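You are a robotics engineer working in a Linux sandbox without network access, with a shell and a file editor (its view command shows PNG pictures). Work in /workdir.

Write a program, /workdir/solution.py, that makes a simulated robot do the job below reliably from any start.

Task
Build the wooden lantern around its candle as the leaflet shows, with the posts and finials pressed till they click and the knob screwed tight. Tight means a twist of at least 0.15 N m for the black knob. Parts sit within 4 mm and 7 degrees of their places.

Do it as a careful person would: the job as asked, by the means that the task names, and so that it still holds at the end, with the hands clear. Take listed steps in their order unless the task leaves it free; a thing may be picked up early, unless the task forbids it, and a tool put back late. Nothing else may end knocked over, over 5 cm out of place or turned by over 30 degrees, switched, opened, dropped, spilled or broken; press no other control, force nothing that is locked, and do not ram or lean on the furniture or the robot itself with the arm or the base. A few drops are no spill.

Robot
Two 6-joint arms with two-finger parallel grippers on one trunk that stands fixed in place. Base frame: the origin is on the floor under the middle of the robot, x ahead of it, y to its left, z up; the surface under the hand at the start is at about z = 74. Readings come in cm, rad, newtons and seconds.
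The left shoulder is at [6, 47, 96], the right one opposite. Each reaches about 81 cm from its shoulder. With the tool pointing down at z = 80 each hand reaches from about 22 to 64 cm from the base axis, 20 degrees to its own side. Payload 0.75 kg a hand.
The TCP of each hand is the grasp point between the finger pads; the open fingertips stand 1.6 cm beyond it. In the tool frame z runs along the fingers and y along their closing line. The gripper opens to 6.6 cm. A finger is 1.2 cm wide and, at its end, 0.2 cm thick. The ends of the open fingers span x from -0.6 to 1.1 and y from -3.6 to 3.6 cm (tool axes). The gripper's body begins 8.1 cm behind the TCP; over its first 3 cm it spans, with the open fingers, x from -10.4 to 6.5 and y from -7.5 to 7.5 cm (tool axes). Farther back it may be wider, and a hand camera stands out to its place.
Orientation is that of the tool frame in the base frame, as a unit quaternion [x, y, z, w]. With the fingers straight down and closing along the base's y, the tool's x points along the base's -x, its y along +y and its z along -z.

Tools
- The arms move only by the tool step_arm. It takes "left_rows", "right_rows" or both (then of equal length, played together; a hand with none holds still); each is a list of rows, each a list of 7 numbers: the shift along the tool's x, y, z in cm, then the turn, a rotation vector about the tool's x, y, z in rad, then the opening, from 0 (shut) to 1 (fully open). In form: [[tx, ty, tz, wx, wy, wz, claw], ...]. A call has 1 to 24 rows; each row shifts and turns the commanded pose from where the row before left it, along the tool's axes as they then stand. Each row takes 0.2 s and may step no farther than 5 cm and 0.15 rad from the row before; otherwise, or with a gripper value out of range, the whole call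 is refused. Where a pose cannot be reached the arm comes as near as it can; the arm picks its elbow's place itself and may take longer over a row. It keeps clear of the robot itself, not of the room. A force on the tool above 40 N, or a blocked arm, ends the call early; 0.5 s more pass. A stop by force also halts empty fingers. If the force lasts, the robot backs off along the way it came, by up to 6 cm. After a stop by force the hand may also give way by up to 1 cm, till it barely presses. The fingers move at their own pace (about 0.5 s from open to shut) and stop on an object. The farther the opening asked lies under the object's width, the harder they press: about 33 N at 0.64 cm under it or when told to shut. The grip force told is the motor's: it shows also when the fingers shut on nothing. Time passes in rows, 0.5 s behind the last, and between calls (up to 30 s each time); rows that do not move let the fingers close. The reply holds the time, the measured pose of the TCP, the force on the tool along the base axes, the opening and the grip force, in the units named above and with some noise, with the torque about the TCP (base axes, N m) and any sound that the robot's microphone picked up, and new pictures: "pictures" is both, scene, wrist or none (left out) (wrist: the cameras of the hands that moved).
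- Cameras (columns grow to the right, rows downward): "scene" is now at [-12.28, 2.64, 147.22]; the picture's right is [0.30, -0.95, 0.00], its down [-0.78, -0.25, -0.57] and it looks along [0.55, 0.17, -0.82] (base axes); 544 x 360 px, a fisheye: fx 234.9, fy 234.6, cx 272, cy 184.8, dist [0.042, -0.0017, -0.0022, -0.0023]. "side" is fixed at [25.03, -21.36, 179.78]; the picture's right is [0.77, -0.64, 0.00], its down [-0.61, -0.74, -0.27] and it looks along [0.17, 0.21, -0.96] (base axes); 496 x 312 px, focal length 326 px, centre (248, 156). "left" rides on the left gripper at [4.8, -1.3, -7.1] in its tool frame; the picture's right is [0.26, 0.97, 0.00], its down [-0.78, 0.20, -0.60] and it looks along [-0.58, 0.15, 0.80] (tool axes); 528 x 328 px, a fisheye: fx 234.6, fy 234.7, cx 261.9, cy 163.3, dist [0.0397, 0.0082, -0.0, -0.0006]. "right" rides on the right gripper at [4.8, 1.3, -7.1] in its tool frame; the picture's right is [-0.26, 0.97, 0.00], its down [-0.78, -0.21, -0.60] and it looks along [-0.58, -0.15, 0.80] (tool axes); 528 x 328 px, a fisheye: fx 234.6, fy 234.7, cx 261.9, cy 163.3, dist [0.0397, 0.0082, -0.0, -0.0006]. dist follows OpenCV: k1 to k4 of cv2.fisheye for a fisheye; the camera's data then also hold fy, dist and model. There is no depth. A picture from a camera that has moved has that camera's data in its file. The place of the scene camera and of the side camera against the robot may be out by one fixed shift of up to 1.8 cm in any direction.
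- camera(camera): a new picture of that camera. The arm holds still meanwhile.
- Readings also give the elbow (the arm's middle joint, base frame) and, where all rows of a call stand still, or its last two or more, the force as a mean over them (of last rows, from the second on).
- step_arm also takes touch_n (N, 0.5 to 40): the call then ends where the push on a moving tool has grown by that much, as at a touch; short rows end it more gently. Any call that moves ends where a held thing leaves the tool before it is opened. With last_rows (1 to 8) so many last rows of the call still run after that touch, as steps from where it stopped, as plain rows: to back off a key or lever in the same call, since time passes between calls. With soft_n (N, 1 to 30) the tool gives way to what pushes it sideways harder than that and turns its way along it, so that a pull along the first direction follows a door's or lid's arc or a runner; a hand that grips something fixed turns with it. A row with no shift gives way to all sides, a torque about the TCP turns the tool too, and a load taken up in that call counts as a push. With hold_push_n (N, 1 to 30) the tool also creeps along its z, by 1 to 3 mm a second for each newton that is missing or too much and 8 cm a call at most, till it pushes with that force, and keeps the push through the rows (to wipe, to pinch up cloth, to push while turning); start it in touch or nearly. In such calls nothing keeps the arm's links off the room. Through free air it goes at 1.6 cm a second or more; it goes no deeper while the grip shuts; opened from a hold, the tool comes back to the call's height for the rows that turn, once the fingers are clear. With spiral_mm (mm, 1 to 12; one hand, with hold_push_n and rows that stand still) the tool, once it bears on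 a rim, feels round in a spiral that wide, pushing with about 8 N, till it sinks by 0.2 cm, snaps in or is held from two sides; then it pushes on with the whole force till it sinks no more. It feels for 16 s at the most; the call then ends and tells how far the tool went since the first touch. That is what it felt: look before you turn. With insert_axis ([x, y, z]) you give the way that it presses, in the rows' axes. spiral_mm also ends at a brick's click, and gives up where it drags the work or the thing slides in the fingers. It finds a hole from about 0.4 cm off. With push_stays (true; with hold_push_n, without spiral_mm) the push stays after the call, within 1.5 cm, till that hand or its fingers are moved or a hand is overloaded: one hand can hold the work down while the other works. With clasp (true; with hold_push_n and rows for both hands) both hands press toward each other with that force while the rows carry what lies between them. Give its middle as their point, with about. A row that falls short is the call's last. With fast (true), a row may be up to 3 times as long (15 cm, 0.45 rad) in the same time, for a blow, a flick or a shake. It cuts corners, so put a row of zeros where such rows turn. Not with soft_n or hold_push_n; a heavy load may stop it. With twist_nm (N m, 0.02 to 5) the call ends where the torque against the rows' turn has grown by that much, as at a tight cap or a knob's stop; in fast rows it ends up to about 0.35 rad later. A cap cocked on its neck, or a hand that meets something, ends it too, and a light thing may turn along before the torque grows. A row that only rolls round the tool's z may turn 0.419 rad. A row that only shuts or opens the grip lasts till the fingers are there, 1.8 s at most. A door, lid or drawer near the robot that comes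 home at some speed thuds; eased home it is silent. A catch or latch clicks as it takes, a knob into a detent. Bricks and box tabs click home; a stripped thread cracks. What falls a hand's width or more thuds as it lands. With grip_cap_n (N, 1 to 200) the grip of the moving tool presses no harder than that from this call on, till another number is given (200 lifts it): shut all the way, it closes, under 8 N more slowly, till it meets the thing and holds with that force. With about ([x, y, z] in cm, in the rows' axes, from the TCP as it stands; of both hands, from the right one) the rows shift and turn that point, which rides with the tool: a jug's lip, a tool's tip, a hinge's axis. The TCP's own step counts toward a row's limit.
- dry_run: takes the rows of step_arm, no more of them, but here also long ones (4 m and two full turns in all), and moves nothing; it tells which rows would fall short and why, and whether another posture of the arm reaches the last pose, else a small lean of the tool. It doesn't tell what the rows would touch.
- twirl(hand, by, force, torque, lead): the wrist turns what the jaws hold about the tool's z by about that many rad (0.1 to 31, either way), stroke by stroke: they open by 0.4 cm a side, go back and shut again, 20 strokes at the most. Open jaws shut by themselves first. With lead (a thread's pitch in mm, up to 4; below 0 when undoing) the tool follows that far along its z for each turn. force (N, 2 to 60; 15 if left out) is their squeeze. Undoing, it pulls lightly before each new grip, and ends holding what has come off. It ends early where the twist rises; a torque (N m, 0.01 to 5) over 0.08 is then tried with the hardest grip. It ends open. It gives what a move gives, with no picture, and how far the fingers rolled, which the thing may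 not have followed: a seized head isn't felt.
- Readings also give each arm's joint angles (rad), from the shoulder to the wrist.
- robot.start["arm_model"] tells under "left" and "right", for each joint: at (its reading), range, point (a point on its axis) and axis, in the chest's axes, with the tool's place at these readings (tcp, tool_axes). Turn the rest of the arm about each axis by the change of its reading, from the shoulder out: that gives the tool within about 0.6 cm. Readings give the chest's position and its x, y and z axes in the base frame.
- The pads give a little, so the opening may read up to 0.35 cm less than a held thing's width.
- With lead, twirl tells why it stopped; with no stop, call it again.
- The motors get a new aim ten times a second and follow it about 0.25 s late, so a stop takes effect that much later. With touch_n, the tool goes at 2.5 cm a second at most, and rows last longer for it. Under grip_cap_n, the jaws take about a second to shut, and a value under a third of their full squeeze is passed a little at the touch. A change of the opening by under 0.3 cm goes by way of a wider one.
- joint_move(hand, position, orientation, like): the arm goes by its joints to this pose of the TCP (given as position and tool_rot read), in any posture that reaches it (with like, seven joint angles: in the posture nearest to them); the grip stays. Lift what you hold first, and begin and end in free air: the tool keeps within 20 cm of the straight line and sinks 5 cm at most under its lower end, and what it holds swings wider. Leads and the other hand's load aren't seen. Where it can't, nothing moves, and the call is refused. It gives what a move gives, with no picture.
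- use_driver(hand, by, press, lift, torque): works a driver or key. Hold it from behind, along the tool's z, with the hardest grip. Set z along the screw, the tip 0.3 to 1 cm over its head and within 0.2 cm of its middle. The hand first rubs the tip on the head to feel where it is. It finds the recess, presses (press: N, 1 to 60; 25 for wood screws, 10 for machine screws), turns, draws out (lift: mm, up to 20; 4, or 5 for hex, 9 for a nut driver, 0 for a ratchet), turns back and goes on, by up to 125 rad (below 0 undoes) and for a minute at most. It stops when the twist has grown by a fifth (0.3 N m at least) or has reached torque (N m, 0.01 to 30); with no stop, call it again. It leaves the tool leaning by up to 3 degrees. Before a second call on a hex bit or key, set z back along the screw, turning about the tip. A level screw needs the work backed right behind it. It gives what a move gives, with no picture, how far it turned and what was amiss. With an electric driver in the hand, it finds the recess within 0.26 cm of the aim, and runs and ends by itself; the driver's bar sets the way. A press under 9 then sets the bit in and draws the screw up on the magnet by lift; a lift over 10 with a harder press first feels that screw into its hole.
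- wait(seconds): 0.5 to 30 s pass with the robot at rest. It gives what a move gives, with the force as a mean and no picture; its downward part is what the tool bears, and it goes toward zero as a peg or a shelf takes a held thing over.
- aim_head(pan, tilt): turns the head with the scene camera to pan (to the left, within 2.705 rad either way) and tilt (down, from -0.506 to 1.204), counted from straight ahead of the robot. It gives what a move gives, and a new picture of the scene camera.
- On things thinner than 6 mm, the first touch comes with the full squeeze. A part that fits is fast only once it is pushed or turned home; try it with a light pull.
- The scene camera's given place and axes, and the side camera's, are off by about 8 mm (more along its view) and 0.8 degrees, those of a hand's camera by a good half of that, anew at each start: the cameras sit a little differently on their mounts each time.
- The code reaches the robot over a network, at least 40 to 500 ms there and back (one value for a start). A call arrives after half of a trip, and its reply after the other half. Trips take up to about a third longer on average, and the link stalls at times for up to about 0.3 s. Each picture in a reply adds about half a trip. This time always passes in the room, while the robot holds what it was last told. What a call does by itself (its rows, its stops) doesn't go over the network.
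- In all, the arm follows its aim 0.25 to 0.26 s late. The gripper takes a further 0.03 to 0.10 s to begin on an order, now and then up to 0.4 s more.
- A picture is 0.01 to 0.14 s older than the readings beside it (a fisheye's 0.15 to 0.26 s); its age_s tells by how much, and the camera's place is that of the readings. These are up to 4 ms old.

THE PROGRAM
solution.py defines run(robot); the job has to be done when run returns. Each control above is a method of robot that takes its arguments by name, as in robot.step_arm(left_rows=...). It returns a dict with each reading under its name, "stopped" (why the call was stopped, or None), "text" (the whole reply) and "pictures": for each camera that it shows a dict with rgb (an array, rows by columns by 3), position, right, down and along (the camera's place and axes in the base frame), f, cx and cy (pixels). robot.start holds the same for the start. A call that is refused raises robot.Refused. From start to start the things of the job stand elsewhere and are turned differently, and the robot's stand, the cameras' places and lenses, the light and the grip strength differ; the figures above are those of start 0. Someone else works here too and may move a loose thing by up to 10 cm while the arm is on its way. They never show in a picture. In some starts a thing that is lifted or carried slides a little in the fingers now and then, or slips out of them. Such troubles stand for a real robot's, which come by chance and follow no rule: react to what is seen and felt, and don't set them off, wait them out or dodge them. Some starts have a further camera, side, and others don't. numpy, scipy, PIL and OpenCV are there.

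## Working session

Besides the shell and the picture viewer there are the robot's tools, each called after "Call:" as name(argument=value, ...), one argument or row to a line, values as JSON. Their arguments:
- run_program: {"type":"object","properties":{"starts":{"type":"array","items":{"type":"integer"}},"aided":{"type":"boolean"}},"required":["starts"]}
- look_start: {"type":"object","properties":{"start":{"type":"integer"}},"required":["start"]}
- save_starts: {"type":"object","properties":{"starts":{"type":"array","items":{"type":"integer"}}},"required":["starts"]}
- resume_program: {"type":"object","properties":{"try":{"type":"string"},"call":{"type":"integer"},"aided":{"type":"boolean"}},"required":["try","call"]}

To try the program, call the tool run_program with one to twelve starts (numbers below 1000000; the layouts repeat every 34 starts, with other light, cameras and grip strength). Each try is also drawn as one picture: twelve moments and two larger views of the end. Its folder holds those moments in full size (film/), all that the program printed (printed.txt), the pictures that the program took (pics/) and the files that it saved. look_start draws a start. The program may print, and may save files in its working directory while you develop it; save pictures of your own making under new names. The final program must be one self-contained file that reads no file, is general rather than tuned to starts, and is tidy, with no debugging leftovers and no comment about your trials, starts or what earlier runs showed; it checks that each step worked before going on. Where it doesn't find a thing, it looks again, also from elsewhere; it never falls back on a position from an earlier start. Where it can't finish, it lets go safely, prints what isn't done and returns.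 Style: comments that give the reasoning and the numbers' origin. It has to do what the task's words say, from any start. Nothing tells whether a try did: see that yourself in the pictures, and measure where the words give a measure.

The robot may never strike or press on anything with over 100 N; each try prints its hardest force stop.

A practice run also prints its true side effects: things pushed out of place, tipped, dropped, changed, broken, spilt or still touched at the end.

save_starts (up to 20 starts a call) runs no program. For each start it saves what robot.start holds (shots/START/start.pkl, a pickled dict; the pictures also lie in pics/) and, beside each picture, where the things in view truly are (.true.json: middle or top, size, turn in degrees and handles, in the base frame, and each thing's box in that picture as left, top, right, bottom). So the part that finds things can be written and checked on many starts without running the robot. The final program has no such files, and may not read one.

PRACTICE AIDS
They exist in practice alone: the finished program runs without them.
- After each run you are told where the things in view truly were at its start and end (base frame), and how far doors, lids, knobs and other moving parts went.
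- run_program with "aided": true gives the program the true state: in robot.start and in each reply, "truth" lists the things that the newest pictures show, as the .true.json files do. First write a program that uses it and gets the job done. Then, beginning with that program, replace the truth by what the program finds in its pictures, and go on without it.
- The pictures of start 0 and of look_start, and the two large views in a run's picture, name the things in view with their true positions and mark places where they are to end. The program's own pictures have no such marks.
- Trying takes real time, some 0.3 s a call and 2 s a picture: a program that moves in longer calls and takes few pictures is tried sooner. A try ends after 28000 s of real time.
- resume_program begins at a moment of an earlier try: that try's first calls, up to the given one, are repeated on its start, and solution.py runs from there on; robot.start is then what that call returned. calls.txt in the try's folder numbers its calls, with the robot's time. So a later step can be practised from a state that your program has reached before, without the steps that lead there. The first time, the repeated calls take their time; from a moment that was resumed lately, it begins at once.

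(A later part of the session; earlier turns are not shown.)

```bash
cd /workdir; cat src/e_room.py src/f_hand.py
```

```text
# ---------------------------------------------------------------- keeping clear

def skin(shape, spacing):
    """Points all over a shape's surface."""
    found = []
    for (middle, half), rounded in zip(shape.blocks, shape.rounding):
        grid = np.stack(np.meshgrid(*(np.linspace(-1, 1, int(2 * h / spacing) + 2) for h in half)), -1).reshape(-1, 3)
        grid = grid[abs(grid).max(1) > 0.999]
        if rounded:
            grid[:, :2] *= (abs(grid[:, :2]).max(1) / (norm(grid[:, :2]) + 1e-9))[:, None]
        found.append(middle + grid * half)
    return np.vstack(found)


def bulk(gap, load=None):
    """The hand, with its load as a shape and a pose in the tool frame, as balls: rows of x, y, z and radius."""
    sections = np.array(FINGER)[::-1]
    points = []
    for z in (1.6, 1.1, 0.5, -0.3, -1.2, -2.3, -3.4, -4.7, -5.9, -7.0):
        back, front, thick = (np.interp(z, sections[:, 0], sections[:, k]) for k in (1, 2, 3))
        points += [(x, side * (gap / 2 + y), z, 0) for side in (-1, 1)
                   for x in (back, (back + front) / 2, front) for y in (0, thick / 2, thick)]
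    balls = [points, np.pad(GRIPPER_SKIN, ((0, 0), (0, 1)), constant_values=0.6)]
    if load is not None:
        shape, T = load
        balls.append(np.pad(carry(T, skin(shape, np.clip(shape.radius / 4, 0.6, 1.6))), ((0, 0), (0, 1))))
    return np.vstack(balls)


GRIPPER_SKIN = skin(SHAPES['gripper'], 2.4)


class Room:
    """The table and what stands on it, as boxes with rounded upright edges."""
    FAR = 5.0   # gaps wider than this are not told apart

    def __init__(self, placed):
        blocks = [(T[:3, :3], carry(T, middle), half, rounded) for shape, T in placed
                  for (middle, half), rounded in zip(shape.blocks, shape.rounding)]
        self.axes, self.middles, halves, self.rounding = map(np.array, zip(*blocks))
        self.cores = halves - np.outer(self.rounding, [1, 1, 0])
        self.extents = (abs(self.axes) @ halves[..., None])[..., 0] + self.FAR

    def gap(self, T, balls, upward=1.0):
        """The least gap round the balls at pose T. Gaps above a thing count upward times their size."""
        points, radii = carry(T, balls[:, :3]), balls[:, 3]
        near = ((self.middles + self.extents > points.min(0)) & (self.middles - self.extents < points.max(0))).all(1)
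        out = abs((points - self.middles[near, None]) @ self.axes[near]) - self.cores[near, None]
        x, y = out[..., 0], out[..., 1]
        side = np.hypot(np.maximum(x, 0), np.maximum(y, 0)) + np.minimum(np.maximum(x, y), 0) - self.rounding[near, None]
        gaps = np.maximum(side - radii, (out[..., 2] - radii) * upward)
        return min(gaps.min(initial=self.FAR), (points[:, 2] - radii - TABLE).min() * upward)


def apart(T0, T1):
    """How far the hand's outermost parts, some 25 cm round the TCP, move between two poses."""
    step = step_to(T1, T0)
    return np.hypot(norm(step[:3]), 25 * norm(step[3:]))


class Router:
    """Finds a way through the room for one hand, as straight runs of its joints."""

    def __init__(self, hand, room, balls):
        self.hand, self.room, self.balls = hand, room, balls

    def gap(self, q):
        T, points, _ = linkage(self.hand.side, q)
        forearm = np.c_[np.linspace(points[2], points[3], 8), np.full(8, 4.0)]
        return min(self.room.gap(self.hand.pose(q), self.balls), self.room.gap(pose(), forearm))

    def length(self, q0, q1):
        poses = [linkage(self.hand.side, q)[0] for q in np.linspace(q0, q1, 4)]
        return sum(apart(a, b) for a, b in zip(poses, poses[1:])) + 1e-3

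    def run(self, q0, q1, least):
        """Rows from q0 to q1, slow at both ends and near things, and their cost; None if the gap is too small."""
        length, done, cost, rows, gap = self.length(q0, q1), 0.0, 0.0, [], self.gap(q0)
        while done < length:
            step = min(np.clip(0.9 * gap, 0.7, 3.2), 0.6 + 0.7 * done, 0.25 + 0.5 * (length - done))
            done = min(done + step, length)
            rows.append(q0 + (q1 - q0) * done / length)
            gap = self.gap(rows[-1])
            if gap < least:
                return None, np.inf
            cost += step * (1 + 3 * max(3.0 - gap, 0) ** 2)   # soft joints sway by a centimetre or two
        return rows, cost

    def lifted(self, q, height):
        """The posture raised by this height, and drawn in where the arm is too short for that."""
        T = shifted(linkage(self.hand.side, q)[0], height * UP)
        wrist = T[:3, 3] - T[:3, 2] * HAND_LENGTH - SHOULDER[self.hand.side]
        too_far = norm(wrist[:2]) - np.sqrt(max(57.5 ** 2 - wrist[2] ** 2, 0))
        return joints_for(self.hand.side, shifted(T, -max(too_far, 0) * unit(wrist * [1, 1, 0])))

    def way(self, q0, q1):
        least = min(0.8, self.gap(q0) - 0.25, self.gap(q1) - 0.25)
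        stops = [q0, q1] + [self.lifted(q, height) for q in (q0, q1) for height in (3, 7, 12, 18, 25)]
        stops.append(self.lifted((q0 + q1) / 2, 20))
        chance, runs = np.random.default_rng(0), {}
        for _ in range(3):
            stops = stops[:2] + [q for q in stops[2:] if np.isfinite(strain(q)) and self.gap(q) > least]
            poses = [linkage(self.hand.side, q)[0] for q in stops]
            costs = np.array([[runs[a.tobytes(), b.tobytes()][1] if (a.tobytes(), b.tobytes()) in runs
                               else max(apart(Ta, Tb), 25 * abs(a - b)[5]) for b, Tb in zip(stops, poses)]
                              for a, Ta in zip(stops, poses)])
            while True:   # only the runs of the cheapest way are tried out, till one holds no surprise
                total, before = dijkstra(costs + 8, indices=0, return_predecessors=True)
                if not np.isfinite(total[1]):
                    break
                legs = [(before[1], 1)]
                while legs[0][0]:
                    legs.insert(0, (before[legs[0][0]], legs[0][0]))
                keys = [(stops[i].tobytes(), stops[j].tobytes()) for i, j in legs]
                if all(key in runs for key in keys):
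                    return [q for key in keys for q in runs[key][0]]
                for (i, j), key in zip(legs, keys):
                    if key not in runs:
                        runs[key] = self.run(stops[i], stops[j], least)
                        costs[i, j] = runs[key][1]
            stops += [self.lifted(q + chance.normal(0, [0.15, 0.15, 0.2, 0.2, 0.3, 0.6]), chance.uniform(0, 15))
                      for q in (q0, q1) for _ in range(10)]
        raise Trouble(f'the {self.hand.side} hand has no clear way')


# ---------------------------------------------------------------- one arm

def camera_pose(data):
    U, _, V = np.linalg.svd(np.array([data['right'], data['down'], data['along']]).T)
    return pose(data['position'], U @ V)


class Hand:
    """Moves one arm, whose joints trail their commands by friction and sag.

    A joint only follows once its command leads it by a certain angle. That lead is added to each
    command, for the direction that the joint is to go in, and is learnt anew from each free move.
    """
    # The leads in rad, measured on these arms: the middle between both directions and half their
    # difference, each as a constant and as a share of the joint's load.
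    SAG = np.array([[0, -4, -4, 0, -1, 1], [0, -9.5, -8, 0, 0, 0]]) / 1000
    PLAY = np.array([[2.1, 3.5, 2.5, 1.2, 2, 1.2], [0, 7.5, 5, 0, 0, 0]]) / 1000
    SCATTER = np.array([1.2, 2, 2.5, 3, 3.5, 3]) / 1000   # of a lead from move to move
    STIFFNESS = np.array([70, 265, 240, 70, 190, 20])   # N m a rad, measured by pressing
    TICK = 0.00153   # the step of the joint readings
    OPEN = 6.6

    def __init__(self, robot, world, side, hands, heard):
        self.robot, self.side, self.hands, self.heard = robot, side, hands, heard
        start = robot.start
        self.wrist = Wrist(world, side, self.angles(start))
        mount = inverse(self.told(start)) @ camera_pose(start['pictures'][side])
        self.camera = Camera(world, mount, [0.35, 0.35, 0.5] + [0.006] * 3, self.wrist)   # the task's mounting error
        self.fingers = Thing(world, 'fingers', pose(), [0.08] * 3 + [0.002] * 3, self.wrist)
        self.claw, self.held = 1.0, None
        self.way, self.learnt = np.zeros(6), np.zeros((6, 2))   # for each joint: more sag, more play
        self.unsure = np.tile(np.diag([0.003, 0.002]) ** 2, (6, 1, 1))
        self.read(start)
        self.assume(self.q)
        self.window = Picture(start['pictures'][side], self.camera)
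        self.hide(self.window)
        self.window.free = cv2.erode(self.window.free, np.ones((21, 21)))   # aims miss by some 10 px

    def told(self, reply):
        return pose(reply[f'{self.side}_position'], Rotation.from_quat(reply[f'{self.side}_tool_rot']).as_matrix())

    def angles(self, reply):
        """The joint angles. They read in steps of 1.5 mrad; the tool's pose is told more finely and fills these in."""
        q = np.array(reply[f'{self.side}_joint angles'])[READINGS] * SIGNS[self.side]
        weights = 0.0005 / np.repeat([0.01, 0.0007], 3)
        slopes = np.vstack([jacobian(self.side, q) * weights[:, None], np.eye(6)])
        misses = np.pad(step_to(self.told(reply), linkage(self.side, q)[0]) * weights, (0, 6))
        return q + np.linalg.lstsq(slopes, misses, rcond=None)[0]

    @property
    def q(self):
        return self.wrist.q

    def read(self, reply):
        q = self.angles(reply)
        if abs(q - self.q).max() > 0.0006:   # less than that is the readings' own noise
            self.wrist.read(q)
        self.gap = reply[f'{self.side}_finger_gap']

    def call(self, tool, **arguments):
        try:
            reply = getattr(self.robot, tool)(**arguments)
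        except self.robot.Refused as refusal:
            self.assume(self.q)
            raise Trouble(f'{tool} was refused: {refusal}') from None
        for hand in self.hands.values() if tool != 'camera' else ():
            hand.read(reply)
        self.heard += [sound for line in re.findall('heard: (.*)', reply['text']) for sound in line.split(', ')]
        return reply

    def pose(self, q=None):
        """Where the fingers truly are, now or at the readings q."""
        return self.wrist.pose(q) @ self.fingers.local()

    def posture(self, T):
        """Roughly the readings at any number of poses; good enough to judge their strain."""
        errors = self.wrist.world.x[self.wrist.errors]
        return joints_for(self.side, pose(-errors[9:12]) @ T) - errors[:6]

    def joints(self, T, near=None):
        """The readings at which the fingers truly have the pose T, by Newton's method."""
        q = self.posture(T) if near is None else near
        for _ in range(6):
            miss = step_to(T, self.pose(q))
            if norm(miss * [1, 1, 1, 20, 20, 20]) < 0.005:
                break
            q = q + np.clip(np.linalg.solve(jacobian(self.side, q), miss), -0.3, 0.3)
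        if norm(miss[:3]) > 0.1 or q[2] < CRANK + 0.2 or q[4] < 0.12 or (q < LOWEST).any() or (q > HIGHEST).any():
            raise Trouble(f'the {self.side} hand cannot reach there')
        return q

    def grips(self, part):
        """Whether the shut fingers have the part between them; the task says that the pads give by up to 0.35 cm."""
        return max(GRIPS[part.kind][2] - 0.4, 0.2) < self.gap < GRIPS[part.kind][2] + 0.3

    def balls(self, gap=None):
        load = self.held and (self.held.shape, inverse(self.pose()) @ self.held.pose())
        return bulk(self.gap if gap is None else gap, load)

    def solids(self, q=None):
        """The hand and forearm as obstacles for the other hand."""
        _, points, axes = linkage(self.side, self.q if q is None else q)
        forearm = pose(points[2], np.c_[cross(axes[2], axes[3]), axes[2], axes[3]])
        return [(SHAPES['gripper'], self.pose(q)), (SHAPES['fingers'], self.pose(q)), (SHAPES['forearm'], forearm)]

    def lead(self, q, way):
        load = loads(self.side, q)
        return (self.SAG[0] + self.SAG[1] * load + self.learnt[:, 0]
                + way * (self.PLAY[0] + self.PLAY[1] * abs(load) + self.learnt[:, 1]))

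    def learn(self, before, asked):
        """A small Kalman filter for each joint. One that has stuck shows only that it needs more than it got."""
        surprise = self.command - self.q - self.lead(self.q, self.way)
        stuck = abs(self.q - before) < 0.5 * self.TICK
        self.unsure += np.diag([0.0006, 0.0002]) ** 2 * (1 + 10 * min(norm(self.q - before), 1))
        for k in np.flatnonzero(asked & ~(stuck & (surprise * self.way < 0))):
            lever = np.array([1, self.way[k]])
            gain = self.unsure[k] @ lever / (lever @ self.unsure[k] @ lever + self.SCATTER[k] ** 2)
            self.learnt[k] += gain * np.clip(surprise[k] + stuck[k] * self.way[k] * self.TICK, -0.01, 0.01)
            self.unsure[k] -= np.outer(gain, lever @ self.unsure[k])

    def rows(self, command):
        """The rows from the last command to this one, each within the tool's limits.

        The robot keeps steps to 0.01 cm and 0.01 degree; they are rounded here, or the remainders would add up.
        """
        count, rows = int(apart(self.aim, linkage(self.side, command)[0]) / 3.6) + 1, []
        for q in np.linspace(self.command, command, count + 1)[1:]:
            step = step_to(inverse(self.aim) @ linkage(self.side, q)[0], pose())
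            shift, spin = step[:3].round(2), np.radians(np.degrees(step[3:]).round(2))
            self.aim = self.aim @ pose(shift, turn(spin))
            rows.append([*shift.tolist(), *spin.tolist(), self.claw])
        self.command = command
        return rows

    def play(self, rows):
        for k in range(0, len(rows), 24):
            reply = self.call('step_arm', **{f'{self.side}_rows': rows[k:k + 24]}, pictures='none')
            if reply['stopped'] or 'out of reach' in reply['text']:
                self.assume(self.q)
                raise Trouble(f'the {self.side} arm was stopped: {reply["stopped"] or "out of reach"}')

    def follow(self, path, free=True, start=None):
        """Takes the joints through the readings of the path. Only a free move teaches their leads."""
        rows, before, moved = [], self.q, np.zeros(6, bool)
        at = self.q if start is None else start
        for q in path:
            going = abs(q - at) > 0.5 * self.TICK
            self.way, at, moved = np.where(going, np.sign(q - at), self.way), np.where(going, q, at), moved | going
            rows += self.rows(np.where(moved, q + self.lead(q, self.way), self.command))
        self.meant = path[-1]
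        self.play(rows + self.rows(self.command))
        if free:
            self.learn(before, moved)

    def line(self, T, step, q=None, slow=True):
        """Readings along the straight line to T, from here or from the readings q, slowing down towards its end."""
        start, path, done = self.pose(q), [self.q if q is None else q], 0.0
        length = apart(start, T) + 1e-6
        while done < length:
            done = min(done + min(step, 0.12 + 0.5 * (length - done) if slow else step), length)
            path.append(self.joints(nudged(start, step_to(T, start) * done / length), path[-1]))
        return path[1:]

    def move(self, T, step=1.0, within=0.3, tries=3):
        """Goes straight to T through free air, and makes good what is missing."""
        for _ in range(tries):
            self.follow(self.line(T, step))
            if apart(self.pose(), T) < within:
                return

    def open(self, gap):
        claw = float(np.clip(gap / self.OPEN, 0, 1))
        if claw != self.claw:
            self.claw = claw
            self.play(self.rows(self.command) * 2)

    def hover(self, T, tries):
        """Comes down to T from just above it, with every joint wound up in the way that it takes downwards.

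        That repeats to half a millimetre. The leads become the mean of what these tries have needed.
        """
        q = self.joints(T, self.q)
        down = -np.linalg.inv(jacobian(self.side, q))[:, 2]
        self.way = self.way if tries else np.where(down < 0, -1.0, 1.0)
        above = q - 0.5 * down - 0.005 * self.way
        back, forth = (above + self.lead(q, sign * self.way) for sign in (-1, 1))
        commands = [(self.command + back) / 2, back, back, (back + forth) / 2, *np.linspace(forth, forth + q - above, 5)]
        self.meant = q
        self.play([row for command in commands + commands[-1:] for row in self.rows(command)])
        self.learnt[:, 0] += (q - self.q) / (min(tries, 2) + 1.2)

    def sink(self, depth, step):
        """Goes on straight down from where the last move was meant to end; returns how far it is held up."""
        path = self.line(shifted(self.pose(self.meant), -depth * UP), step, self.meant, slow=False)
        self.follow(path, free=False, start=self.meant)
        return self.pose()[2, 3] - self.pose(self.meant)[2, 3]

    def press(self, force):
        """Presses straight down from where the tool rests, by loading each joint with its share of the force."""
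        torques = -force * jacobian(self.side, self.q)[2] / 100
        command = self.q + self.lead(self.q, np.sign(torques) * (abs(torques) > 0.3)) + torques / self.STIFFNESS
        self.play([row for q in np.linspace(self.command, command, 5)[1:] for row in self.rows(q)])

    def assume(self, command):
        self.command, self.meant, self.aim = command, self.q, linkage(self.side, command)[0]

    def reckon(self):
        """Gives the arm a command that is known here: rows only tell it steps from its last one."""
        self.assume(self.q + self.lead(self.q, np.zeros(6)))
        self.call('joint_move', hand=self.side, position=self.aim[:3, 3].tolist(),
                  orientation=Rotation.from_matrix(self.aim[:3, :3]).as_quat().tolist(),
                  like=np.insert(self.command * SIGNS[self.side], 2, 0).tolist())

    def sees(self, poses, points):
        """Which of the points the camera would show beside the open fingers, from each of the hand's poses."""
        cameras = poses @ self.camera.local()
        spots = self.window.pixels(carry(self.window.T, (points - cameras[:, None, :3, 3]) @ cameras[:, :3, :3]))
        return self.window.has(self.window.free, spots)

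    def hide(self, picture):
        """Leaves this hand and its forearm out of the picture."""
        own = picture.camera is self.camera
        for side in (-1, 1):
            corners = [carry(self.pose(), section) for section in finger_corners(self.gap, side)]
            for near, far in zip(corners, corners[1:]):
                picture.blot(picture.free, np.vstack([near, far]), 3 if own else 1)
        for shape, T in [] if own else self.solids()[::2]:
            for block in shape.blocks:
                corners = carry(T, box_corners(*block))
                if (carry(inverse(picture.T), corners)[:, 2] > 1).all():
                    picture.blot(picture.free, corners, 2)
```

```bash
cd /workdir; cat src/a_geometry.py src/b_shapes.py
```

```text
"""Builds the wooden lantern with two soft arms and their hand cameras.

Lengths are in cm and angles in rad, in the robot's base frame; a pose is a 4 x 4 matrix.
"""
import contextlib
import itertools
import re

import cv2
import numpy as np
from scipy.linalg import block_diag
from scipy.sparse.csgraph import dijkstra
from scipy.spatial.transform import Rotation

cv2.setNumThreads(1)

HANDS = ('left', 'right')
TABLE = 74.0                      # the task's height of the work surface
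UP = np.array([0.0, 0.0, 1.0])
QUARTERS = [k * np.pi / 2 for k in range(4)]


class Trouble(Exception):
    """A step did not work; the caller may look again and repeat it."""


class Missing(Trouble):
    """A thing is not where it was thought to be."""

    def __init__(self, thing):
        super().__init__(f'the {thing.kind} is not where it was')
        self.thing = thing


# ---------------------------------------------------------------- poses

def turn(vector):
    return cv2.Rodrigues(np.asarray(vector, float))[0]


def turn_of(R):
    return Rotation.from_matrix(R).as_rotvec()


def about_y(angle):
    return turn([0, angle, 0])


def about_z(angle):
    return turn([0, 0, angle])


def pose(place=(0, 0, 0), R=np.eye(3)):
    T = np.eye(4)
    T[:3, :3], T[:3, 3] = R, place
    return T


def upright(place, yaw=0.0):
    return pose(place, about_z(yaw))


def inverse(T):
    return pose(-T[:3, 3] @ T[:3, :3], T[:3, :3].T)


def carry(T, points):
    return np.asarray(points) @ T[:3, :3].T + T[:3, 3]


def nudged(T, step):
    """T shifted by step[:3] and turned about its own origin by step[3:], along its parent's axes."""
    return pose(T[:3, 3] + step[:3], turn(step[3:]) @ T[:3, :3])


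def shifted(T, step):
    return pose(T[:3, 3] + step, T[:3, :3])


def step_to(T1, T0):
    """The step that nudges T0 into T1."""
    return np.concatenate([T1[:3, 3] - T0[:3, 3], turn_of(T1[:3, :3] @ T0[:3, :3].T)])


def yaw_of(T):
    return np.arctan2(T[1, 0], T[0, 0])


def lean_of(T):
    return np.arccos(np.clip(T[2, 2], -1, 1))


def wrap(angle, period=2 * np.pi):
    return (angle + period / 2) % period - period / 2


def ramp(value, low, high):
    return np.clip((value - low) / (high - low), 0, 1)


def norm(v):
    return np.sqrt((np.asarray(v, float) ** 2).sum(-1))


def unit(v):
    return v / (norm(v)[..., None] + 1e-12)


def cross(a, b):
    return a[..., [1, 2, 0]] * b[..., [2, 0, 1]] - a[..., [2, 0, 1]] * b[..., [1, 2, 0]]


def skew(v):
    return np.array([[0, -v[2], v[1]], [v[2], 0, -v[0]], [-v[1], v[0], 0]])


def spread(shift, height, lean, yaw):
    """Standard deviations of a pose: sideways, up, tipping and turning."""
    return np.array([shift, shift, height, lean, lean, yaw], float)


def tool_axes(heading, tilt, roll=0.0):
    """Fingers down, tipped forward by tilt towards heading, then rolled about themselves."""
    return about_z(heading) @ about_y(-tilt) @ np.diag([-1.0, 1, -1]) @ about_z(roll)


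# ---------------------------------------------------------------- the arm as its motors read it

# Link lengths and joint ranges are those of robot.start['arm_model'], with the signs of the
# right arm; the third of the seven readings belongs to a joint that these arms do not have.
SHOULDER = {'left': np.array([6.0, 47, 96]), 'right': np.array([6.0, -47, 96])}
UPPER_ARM, FOREARM, HAND_LENGTH = np.array([5.95, 0, 30]), 30.0, 19.97
CRANK = np.arctan2(UPPER_ARM[0], UPPER_ARM[2])
LOWEST = np.array([-3.05, -1.81, 0.035, -3.05, -1.83, -3.05])
HIGHEST = np.array([3.05, 1.22, 3.10, 3.05, 2.19, 3.05])
READINGS = [0, 1, 3, 4, 5, 6]
SIGNS = {'left': np.array([-1, 1, 1, -1, 1, -1]), 'right': np.ones(6)}


def linkage(side, q):
    """The tool's pose, and a point and the direction of each joint's axis."""
    waist = about_z(q[0])
    upper = waist @ about_y(q[1])
    fore = upper @ about_y(q[2])
    rolled = fore @ about_z(q[3])
    tool = rolled @ about_y(q[4]) @ about_z(q[5])
    elbow = SHOULDER[side] + upper @ UPPER_ARM
    wrist = elbow + fore[:, 2] * FOREARM
    points = np.array([SHOULDER[side], SHOULDER[side], elbow, wrist, wrist, wrist])
    axes = np.array([UP, waist[:, 1], waist[:, 1], fore[:, 2], rolled[:, 1], tool[:, 2]])
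    return pose(wrist + tool[:, 2] * HAND_LENGTH, tool), points, axes


def jacobian(side, q):
    """How each joint shifts and turns the tool."""
    tool, points, axes = linkage(side, q)
    return np.vstack([cross(axes, tool[:3, 3] - points).T, axes.T])


def joints_for(side, T):
    """Joint angles for any number of tool poses, elbow up and wrist bent forward."""
    wrist = T[..., :3, 3] - T[..., :3, 2] * HAND_LENGTH - SHOULDER[side]
    upper = norm(UPPER_ARM)
    bend = np.arccos(np.clip((norm(wrist) ** 2 - upper ** 2 - FOREARM ** 2) / (2 * upper * FOREARM), -1, 1))
    waist = np.arctan2(wrist[..., 1], wrist[..., 0])
    pitch = (np.arctan2(norm(wrist[..., :2]), wrist[..., 2]) + bend
             - np.arctan2(FOREARM * np.sin(bend), upper + FOREARM * np.cos(bend)))
    c, s, cp, sp = (f(angle)[..., None] for angle in (waist, pitch) for f in (np.cos, np.sin))
    out, y, up = c * T[..., 0, :3] + s * T[..., 1, :3], c * T[..., 1, :3] - s * T[..., 0, :3], T[..., 2, :3]
    x, z = cp * out - sp * up, sp * out + cp * up   # the tool's axes along the forearm's
    return np.stack([waist, pitch - bend - CRANK, bend + CRANK, np.arctan2(y[..., 2], x[..., 2]),
                     np.arccos(np.clip(z[..., 2], -1, 1)), np.arctan2(z[..., 1], -z[..., 0])], -1)


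def strain(q):
    """What a posture costs: nothing when easy, without bound near a joint's stop or a straight elbow or wrist."""
    bend, twist, pitch, roll = q[..., 2] - CRANK, abs(q[..., 3]), q[..., 4], abs(q[..., 5])
    cost = (3 * ramp(-bend, -0.9, -0.4) ** 2 + 2 * ramp(-pitch, -0.7, -0.3) ** 2 + 0.3 * twist ** 2
            + ramp(roll, 2.6, 2.9))
    allowed = ((q > LOWEST + 0.12) & (q < HIGHEST - 0.12)).all(-1) & (bend > 0.4) & (bend < 2.4) & (pitch > 0.3) & (twist < 1.9)
    return np.where(allowed, cost, np.inf)


def loads(side, q):
    """The weight on each joint, from how far out the arm's mass lies from its axis; about 1 at full stretch."""
    T, points, axes = linkage(side, q)
    masses = [0.4 * points[1] + 0.6 * points[2], 0.6 * points[2] + 0.4 * points[3], (points[3] + T[:3, 3]) / 2]
    beyond = np.array([np.sum(masses[k:], 0) - (3 - k) * point for k, point in zip((0, 0, 1, 2, 2, 2), points)])
    return -cross(axes, beyond)[:, 2] / 60


# ---------------------------------------------------------------- shapes

GREEN, BROWN, CREAM, WHITE, BLACK, GREY = range(6)


class Shape:
    """A thing as boxes, upright cylinders and balls, with sample points on its edges.

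    An edge point is a row of: place, direction of the edge, the normals of the two faces that
    meet there, colour, and the length of edge that it stands for.
    """

    def __init__(self, colour, spacing):
        self.colour, self.spacing = colour, spacing
        self.boxes, self.cylinders, self.balls = [], [], []
        self.edges = np.zeros((0, 14))

    def _points(self, place, along, face1, face2, colour, length):
        rows = np.zeros((len(place), 14))
        rows[:, :3], rows[:, 3:6], rows[:, 6:9], rows[:, 9:12] = place, along, face1, face2
        rows[:, 12], rows[:, 13] = self.colour if colour is None else colour, length / len(place)
        return rows

    def line(self, a, b, face1, face2, colour=None):
        a, b = np.array(a, float), np.array(b, float)
        count = max(2, round(norm(b - a) / self.spacing))
        place = a + np.outer((np.arange(count) + 0.8) / (count + 0.6), b - a)   # keeps off the corners
        self.edges = np.vstack([self.edges, self._points(place, unit(b - a), face1, face2, colour, norm(b - a))])
        return self

    def rectangle(self, x, y, z, wide, deep, facing, inward=False, colour=None):
        """The rim of a level face that looks up (1) or down (-1); inward makes it a hole's rim."""
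        for side, along, half, length in ((0, 1, wide / 2, deep / 2), (1, 0, deep / 2, wide / 2)):
            for out in (np.eye(3)[side], -np.eye(3)[side]):
                middle, reach = np.array([x, y, z]) + out * half, np.eye(3)[along] * length
                self.line(middle - reach, middle + reach, UP * facing, -out if inward else out, colour)
        return self

    def ring(self, x, y, z, radius, facing, inward=False, colour=None):
        count = max(10, round(2 * np.pi * radius / self.spacing))
        angle = np.arange(count) * 2 * np.pi / count
        out = np.c_[np.cos(angle), np.sin(angle), np.zeros(count)]
        rows = self._points([x, y, z] + radius * out, cross(UP, out), UP * facing, -out if inward else out,
                            colour, 2 * np.pi * radius)
        self.edges = np.vstack([self.edges, rows])
        return self

    def solid(self, x, y, low, high, wide, deep):
        self.boxes.append((np.array([x, y, (low + high) / 2]), np.array([wide, deep, high - low]) / 2))
        return self

    def box(self, x, y, low, high, wide, deep, ends=(-1, 1), colour=None):
        for facing in ends:
            self.rectangle(x, y, high if facing > 0 else low, wide, deep, facing, colour=colour)
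        for i, j in itertools.product((-1, 1), repeat=2):
            corner = x + i * wide / 2, y + j * deep / 2
            self.line((*corner, low), (*corner, high), (i, 0, 0), (0, j, 0), colour)
        return self.solid(x, y, low, high, wide, deep)

    def cylinder(self, x, y, low, high, radius, ends=(-1, 1), colour=None):
        for facing in ends:
            self.ring(x, y, high if facing > 0 else low, radius, facing, colour=colour)
        self.cylinders.append((x, y, low, high, radius, colour))
        return self

    def ball(self, z, radius, half_height):
        self.balls.append((np.array([0, 0, z]), np.array([radius, radius, half_height])))
        return self

    def done(self):
        """Works out the boxes round all solids, and the ball round those."""
        self.blocks = (self.boxes + self.balls
                       + [(np.array([x, y, (low + high) / 2]), np.array([r, r, (high - low) / 2]))
                          for x, y, low, high, r, _ in self.cylinders])
        self.rounding = [0.0] * len(self.boxes) + [half[0] for _, half in self.blocks[len(self.boxes):]]
        extremes = np.array([*self.edges[:, :3], *(middle + sign * half for middle, half in self.blocks for sign in (-1, 1))])
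        low, high = extremes.min(0), extremes.max(0)
        self.middle, self.half = (low + high) / 2, (high - low) / 2
        self.radius, self.height = norm(self.half), high[2]
        return self

    def outline(self, eye):
        """The edge points that face the eye, with the outlines of the round solids."""
        view = eye - self.edges[:, :3]
        found = [self.edges[((view * self.edges[:, 6:9]).sum(1) > 0) | ((view * self.edges[:, 9:12]).sum(1) > 0)]]
        for x, y, low, high, radius, colour in self.cylinders:
            towards = eye[:2] - [x, y]
            count = max(1, round((high - low) / self.spacing))
            heights = np.outer(low + (high - low) * (np.arange(count) + 0.5) / count, UP)
            for sign in (-1, 1) if norm(towards) > 1.5 * radius else ():
                angle = np.arctan2(towards[1], towards[0]) + sign * np.arccos(radius / norm(towards))
                out, view = np.array([np.cos(angle), np.sin(angle), 0]), np.array([*unit(towards), 0])
                found.append(self._points([x, y, 0] + radius * out + heights, UP, out + view, out - view,
                                          colour, high - low))
        for middle, half in self.balls:
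            view = (eye - middle) / half
            first = unit(cross(view, np.array([0.6, 0.8, 0])))
            second, angle = cross(unit(view), first), np.arange(32)[:, None] * np.pi / 16
            out = first * np.cos(angle) + second * np.sin(angle)
            place = view / (view @ view) + np.sqrt(max(1 - 1 / (view @ view), 0)) * out
            found.append(self._points(middle + place * half, unit(cross(view, out) * half), out + unit(view),
                                      out - unit(view), None, 2 * np.pi * half[0]))
        return np.vstack(found)

    def hides(self, points, eye):
        """Which of the points have one of the solids between them and the eye."""
        skin = 0.02   # a point on a solid's own surface must not count as behind it
        ray = eye - points + 1e-9
        hidden = np.zeros(len(points), bool)

        def slabs(start, way, half):
            a, b = (-half - start) / way, (half - start) / way
            return np.minimum(a, b).max(1), np.maximum(a, b).min(1)

        def sphere(start, way):
            a, b = (way * way).sum(1), (start * way).sum(1)
            root = np.sqrt(np.maximum(b * b - a * ((start * start).sum(1) - 1), 0))
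            return (-b - root) / a, (-b + root) / a

        spans = [slabs(points - middle, ray, half - skin) for middle, half in self.boxes]
        spans += [sphere((points - middle) / (half - skin), ray / (half - skin)) for middle, half in self.balls]
        for x, y, low, high, radius, _ in self.cylinders:
            a = sphere((points[:, :2] - [x, y]) / (radius - skin), ray[:, :2] / (radius - skin))
            b = slabs(points[:, 2:] - (low + high) / 2, ray[:, 2:], (high - low) / 2 - skin)
            spans.append((np.maximum(a[0], b[0]), np.minimum(a[1], b[1])))
        for enter, leave in spans:
            hidden |= (leave > np.maximum(enter, 0)) & (enter < 1)
        return hidden


# The kit's sizes, measured from close pictures of its parts. Each part's origin is the middle of
# its underside.
BASE_TOP = 2.0
CORNERS = [(5.0 * i, 5.0 * j) for i, j in ((1, 1), (-1, 1), (-1, -1), (1, -1))]
TENON, POST_TOP = 1.1, 14.12
PANEL_HEIGHT = 12.8
ROOF_TOP, SCREW_TOP = 1.42, 7.7
ROOF_PINS = [(1.045 * x, 1.045 * y) for x, y in CORNERS]
BLOCK_HEIGHT = 1.2
BLOCK_WIDTHS = {'large block': 5.8, 'medium block': 4.5, 'small block': 3.2}
TRAY_FLOOR, TRAY_RIM, TRAY_SIZE = 0.5, 1.5, (32.0, 28.0)
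LEAFLET_LEAN = 0.41
RACK_PLACES, POST_ROW, PANEL_ROW = (-4.6, 0.6, 5.8, 11.0), -6.95, 6.05   # along and across the left tray


def kit_shapes():
    shapes = {}
    base = shapes['base'] = Shape(BROWN, 0.5).box(0, 0, 0.25, BASE_TOP, 14.5, 14.5)
    base.cylinder(0, 0, BASE_TOP, BASE_TOP + 0.7, 0.33, (1,), CREAM)
    for x, y in CORNERS:
        base.rectangle(x, y, BASE_TOP, 1.2, 1.2, 1, inward=True)
    shapes['dish'] = Shape(BROWN, 0.4).cylinder(0, 0, 0, 1.5, 2.9).ring(0, 0, 1.5, 2.3, 1, inward=True)
    shapes['candle'] = Shape(CREAM, 0.5).cylinder(0, 0, 0, 7.0, 2.19).solid(0, 0, 7.0, 8.9, 0.8, 0.8)
    post = shapes['post'] = Shape(GREY, 0.6).box(0, 0, TENON, POST_TOP, 2.0, 2.0).solid(0, 0, 0, TENON, 1.1, 1.1)
    post.cylinder(0, 0, POST_TOP, 15.0, 0.33, (1,), CREAM)
    shapes['panel'] = Shape(BROWN, 0.7).box(0, 0, 0, PANEL_HEIGHT, 8.6, 0.5)
    roof = shapes['roof'] = Shape(GREY, 0.5).box(0, 0, 0, ROOF_TOP, 13.25, 13.25)
    roof.box(0, 0, ROOF_TOP, 4.8, 1.15, 1.15, (1,), CREAM).cylinder(0, 0, 4.8, SCREW_TOP, 0.36, (1,))
    for x, y in ROOF_PINS:
        roof.cylinder(x, y, ROOF_TOP, ROOF_TOP + 0.7, 0.3, (1,), CREAM)
    for name, wide in BLOCK_WIDTHS.items():
        block = shapes[name] = Shape(BROWN, 0.35).box(0, 0, 0, BLOCK_HEIGHT, wide, wide)
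        block.rectangle(0, 0, BLOCK_HEIGHT, 1.3, 1.3, 1, inward=True)
    shapes['bead'] = Shape(GREY, 0.2).ball(0.9, 1.17, 0.98).ring(0, 0, 1.82, 0.42, 1, inward=True)
    knob = shapes['knob'] = Shape(BLACK, 0.3).cylinder(0, 0, 0, 0.9, 1.08, (-1,))
    knob.cylinder(0, 0, 0.9, 1.86, 1.48, (-1,)).ball(1.86, 1.48, 1.24)
    shapes['finial'] = Shape(BLACK, 0.2).cylinder(0, 0, 0, 0.95, 0.83, (-1,)).ball(0.95, 0.83, 0.85)
    long, wide = TRAY_SIZE
    tray = shapes['tray'] = Shape(GREEN, 1.0).rectangle(0, 0, 0, long - 0.25, wide - 0.25, -1)
    tray.rectangle(0, 0, TRAY_RIM - 0.15, long - 0.1, wide - 0.1, 1)   # the rim is rounded
    tray.solid(0, 0, 0, TRAY_FLOOR, long - 0.3, wide - 0.3)
    for sign in (-1, 1):
        tray.solid(sign * (long / 2 - 0.45), 0, 0, TRAY_RIM - 0.15, 0.6, wide - 0.3)
        tray.solid(0, sign * (wide / 2 - 0.45), 0, TRAY_RIM - 0.15, long - 0.3, 0.6)
    rack = shapes['rack'] = Shape(CREAM, 0.8).box(3.2, POST_ROW, TRAY_FLOOR, TRAY_FLOOR + TENON, 20.0, 3.4, (1,))
    for x in RACK_PLACES:
        rack.solid(x - 0.65, PANEL_ROW, TRAY_FLOOR, 1.7, 0.6, 7.2).solid(x + 0.65, PANEL_ROW, TRAY_FLOOR, 1.7, 0.6, 7.2)
    shapes['leaflet'] = Shape(CREAM, 1.5).box(0, 0, 0, 29.7, 0.3, 42.0)
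    shapes['lantern'] = Shape(BROWN, 1.0).solid(0, 0, 0, 17.5, 14.5, 14.5).solid(0, 0, 17.5, 25.0, 5.8, 5.8)
    # The robot's own stand, with the margin at which the arms refuse to go nearer.
    shapes['stand'] = Shape(BLACK, 1.0).solid(-6, 0, 0, 85.0, 50, 130)
    shapes['wall'] = Shape(GREY, 1.0).solid(0, -5, 0, 100, 200, 10)
    shapes['sticks'] = Shape(CREAM, 0.8).box(10, 5, TRAY_FLOOR, 1.7, 0.8, 10, (1,)).box(4, 5, TRAY_FLOOR, 1.7, 0.8, 10, (1,))
    # The gripper behind its fingers, within the span that the task gives: the rail, the bracket,
    # the camera and the wrist.
    shapes['gripper'] = (Shape(BLACK, 1.0).solid(0.25, 0, -11.1, -8.1, 7.5, 15.0).solid(-6.9, 0, -14.0, -8.1, 7.0, 6.0)
                         .solid(5.0, 0, -11.0, -6.2, 3.0, 5.0).solid(0, 0, -23.0, -11.1, 7.0, 7.0))
    shapes['fingers'] = Shape(BLACK, 1.0).solid(0.6, 0, -8.1, 1.6, 5.0, 13.0)
    shapes['forearm'] = Shape(BLACK, 1.0).solid(0, 0, -3.0, FOREARM, 7.0, 7.0)
    return {name: shape.done() for name, shape in shapes.items()}


SHAPES = kit_shapes()

# A finger in the tool frame, measured from the hand cameras' pictures, with y counted outward from
# its inner face. Its tip, knuckle, bulge and root are each given as z, both ends in x, and thickness.
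FINGER = [(1.6, -0.18, 0.78, 0.21), (-3.4, -1.4, 1.9, 3.0), (-4.7, -1.7, 2.95, 3.9), (-7.0, -2.0, 3.2, 4.2)]
TIP = np.array([0.3, 0.0, 1.6])


def finger_corners(gap, side):
    return [np.array([(x, side * (gap / 2 + y), z) for x in (back, front) for y in (0, thick)])
            for z, back, front, thick in FINGER]


def finger_shape(gap):
    """The edges that both fingertips show against the background: outer, inner and the very end."""
    shape = Shape(BLACK, 0.25)
    for side in (-1, 1):
        tip, inward = finger_corners(gap, side)[0], (0, -side, 0)
        shape.line(tip[3], tip[3] + [0.648, 1.17 * side, -3.0], (0.98, 0, 0.2), (0, 0.93 * side, 0.37))
        shape.line(tip[0], tip[0] + [-1.026, 0.264 * side, -3.0], (-0.95, 0, 0.3), inward)
        shape.line(tip[0], tip[2], UP, inward)
    return shape.done()
```

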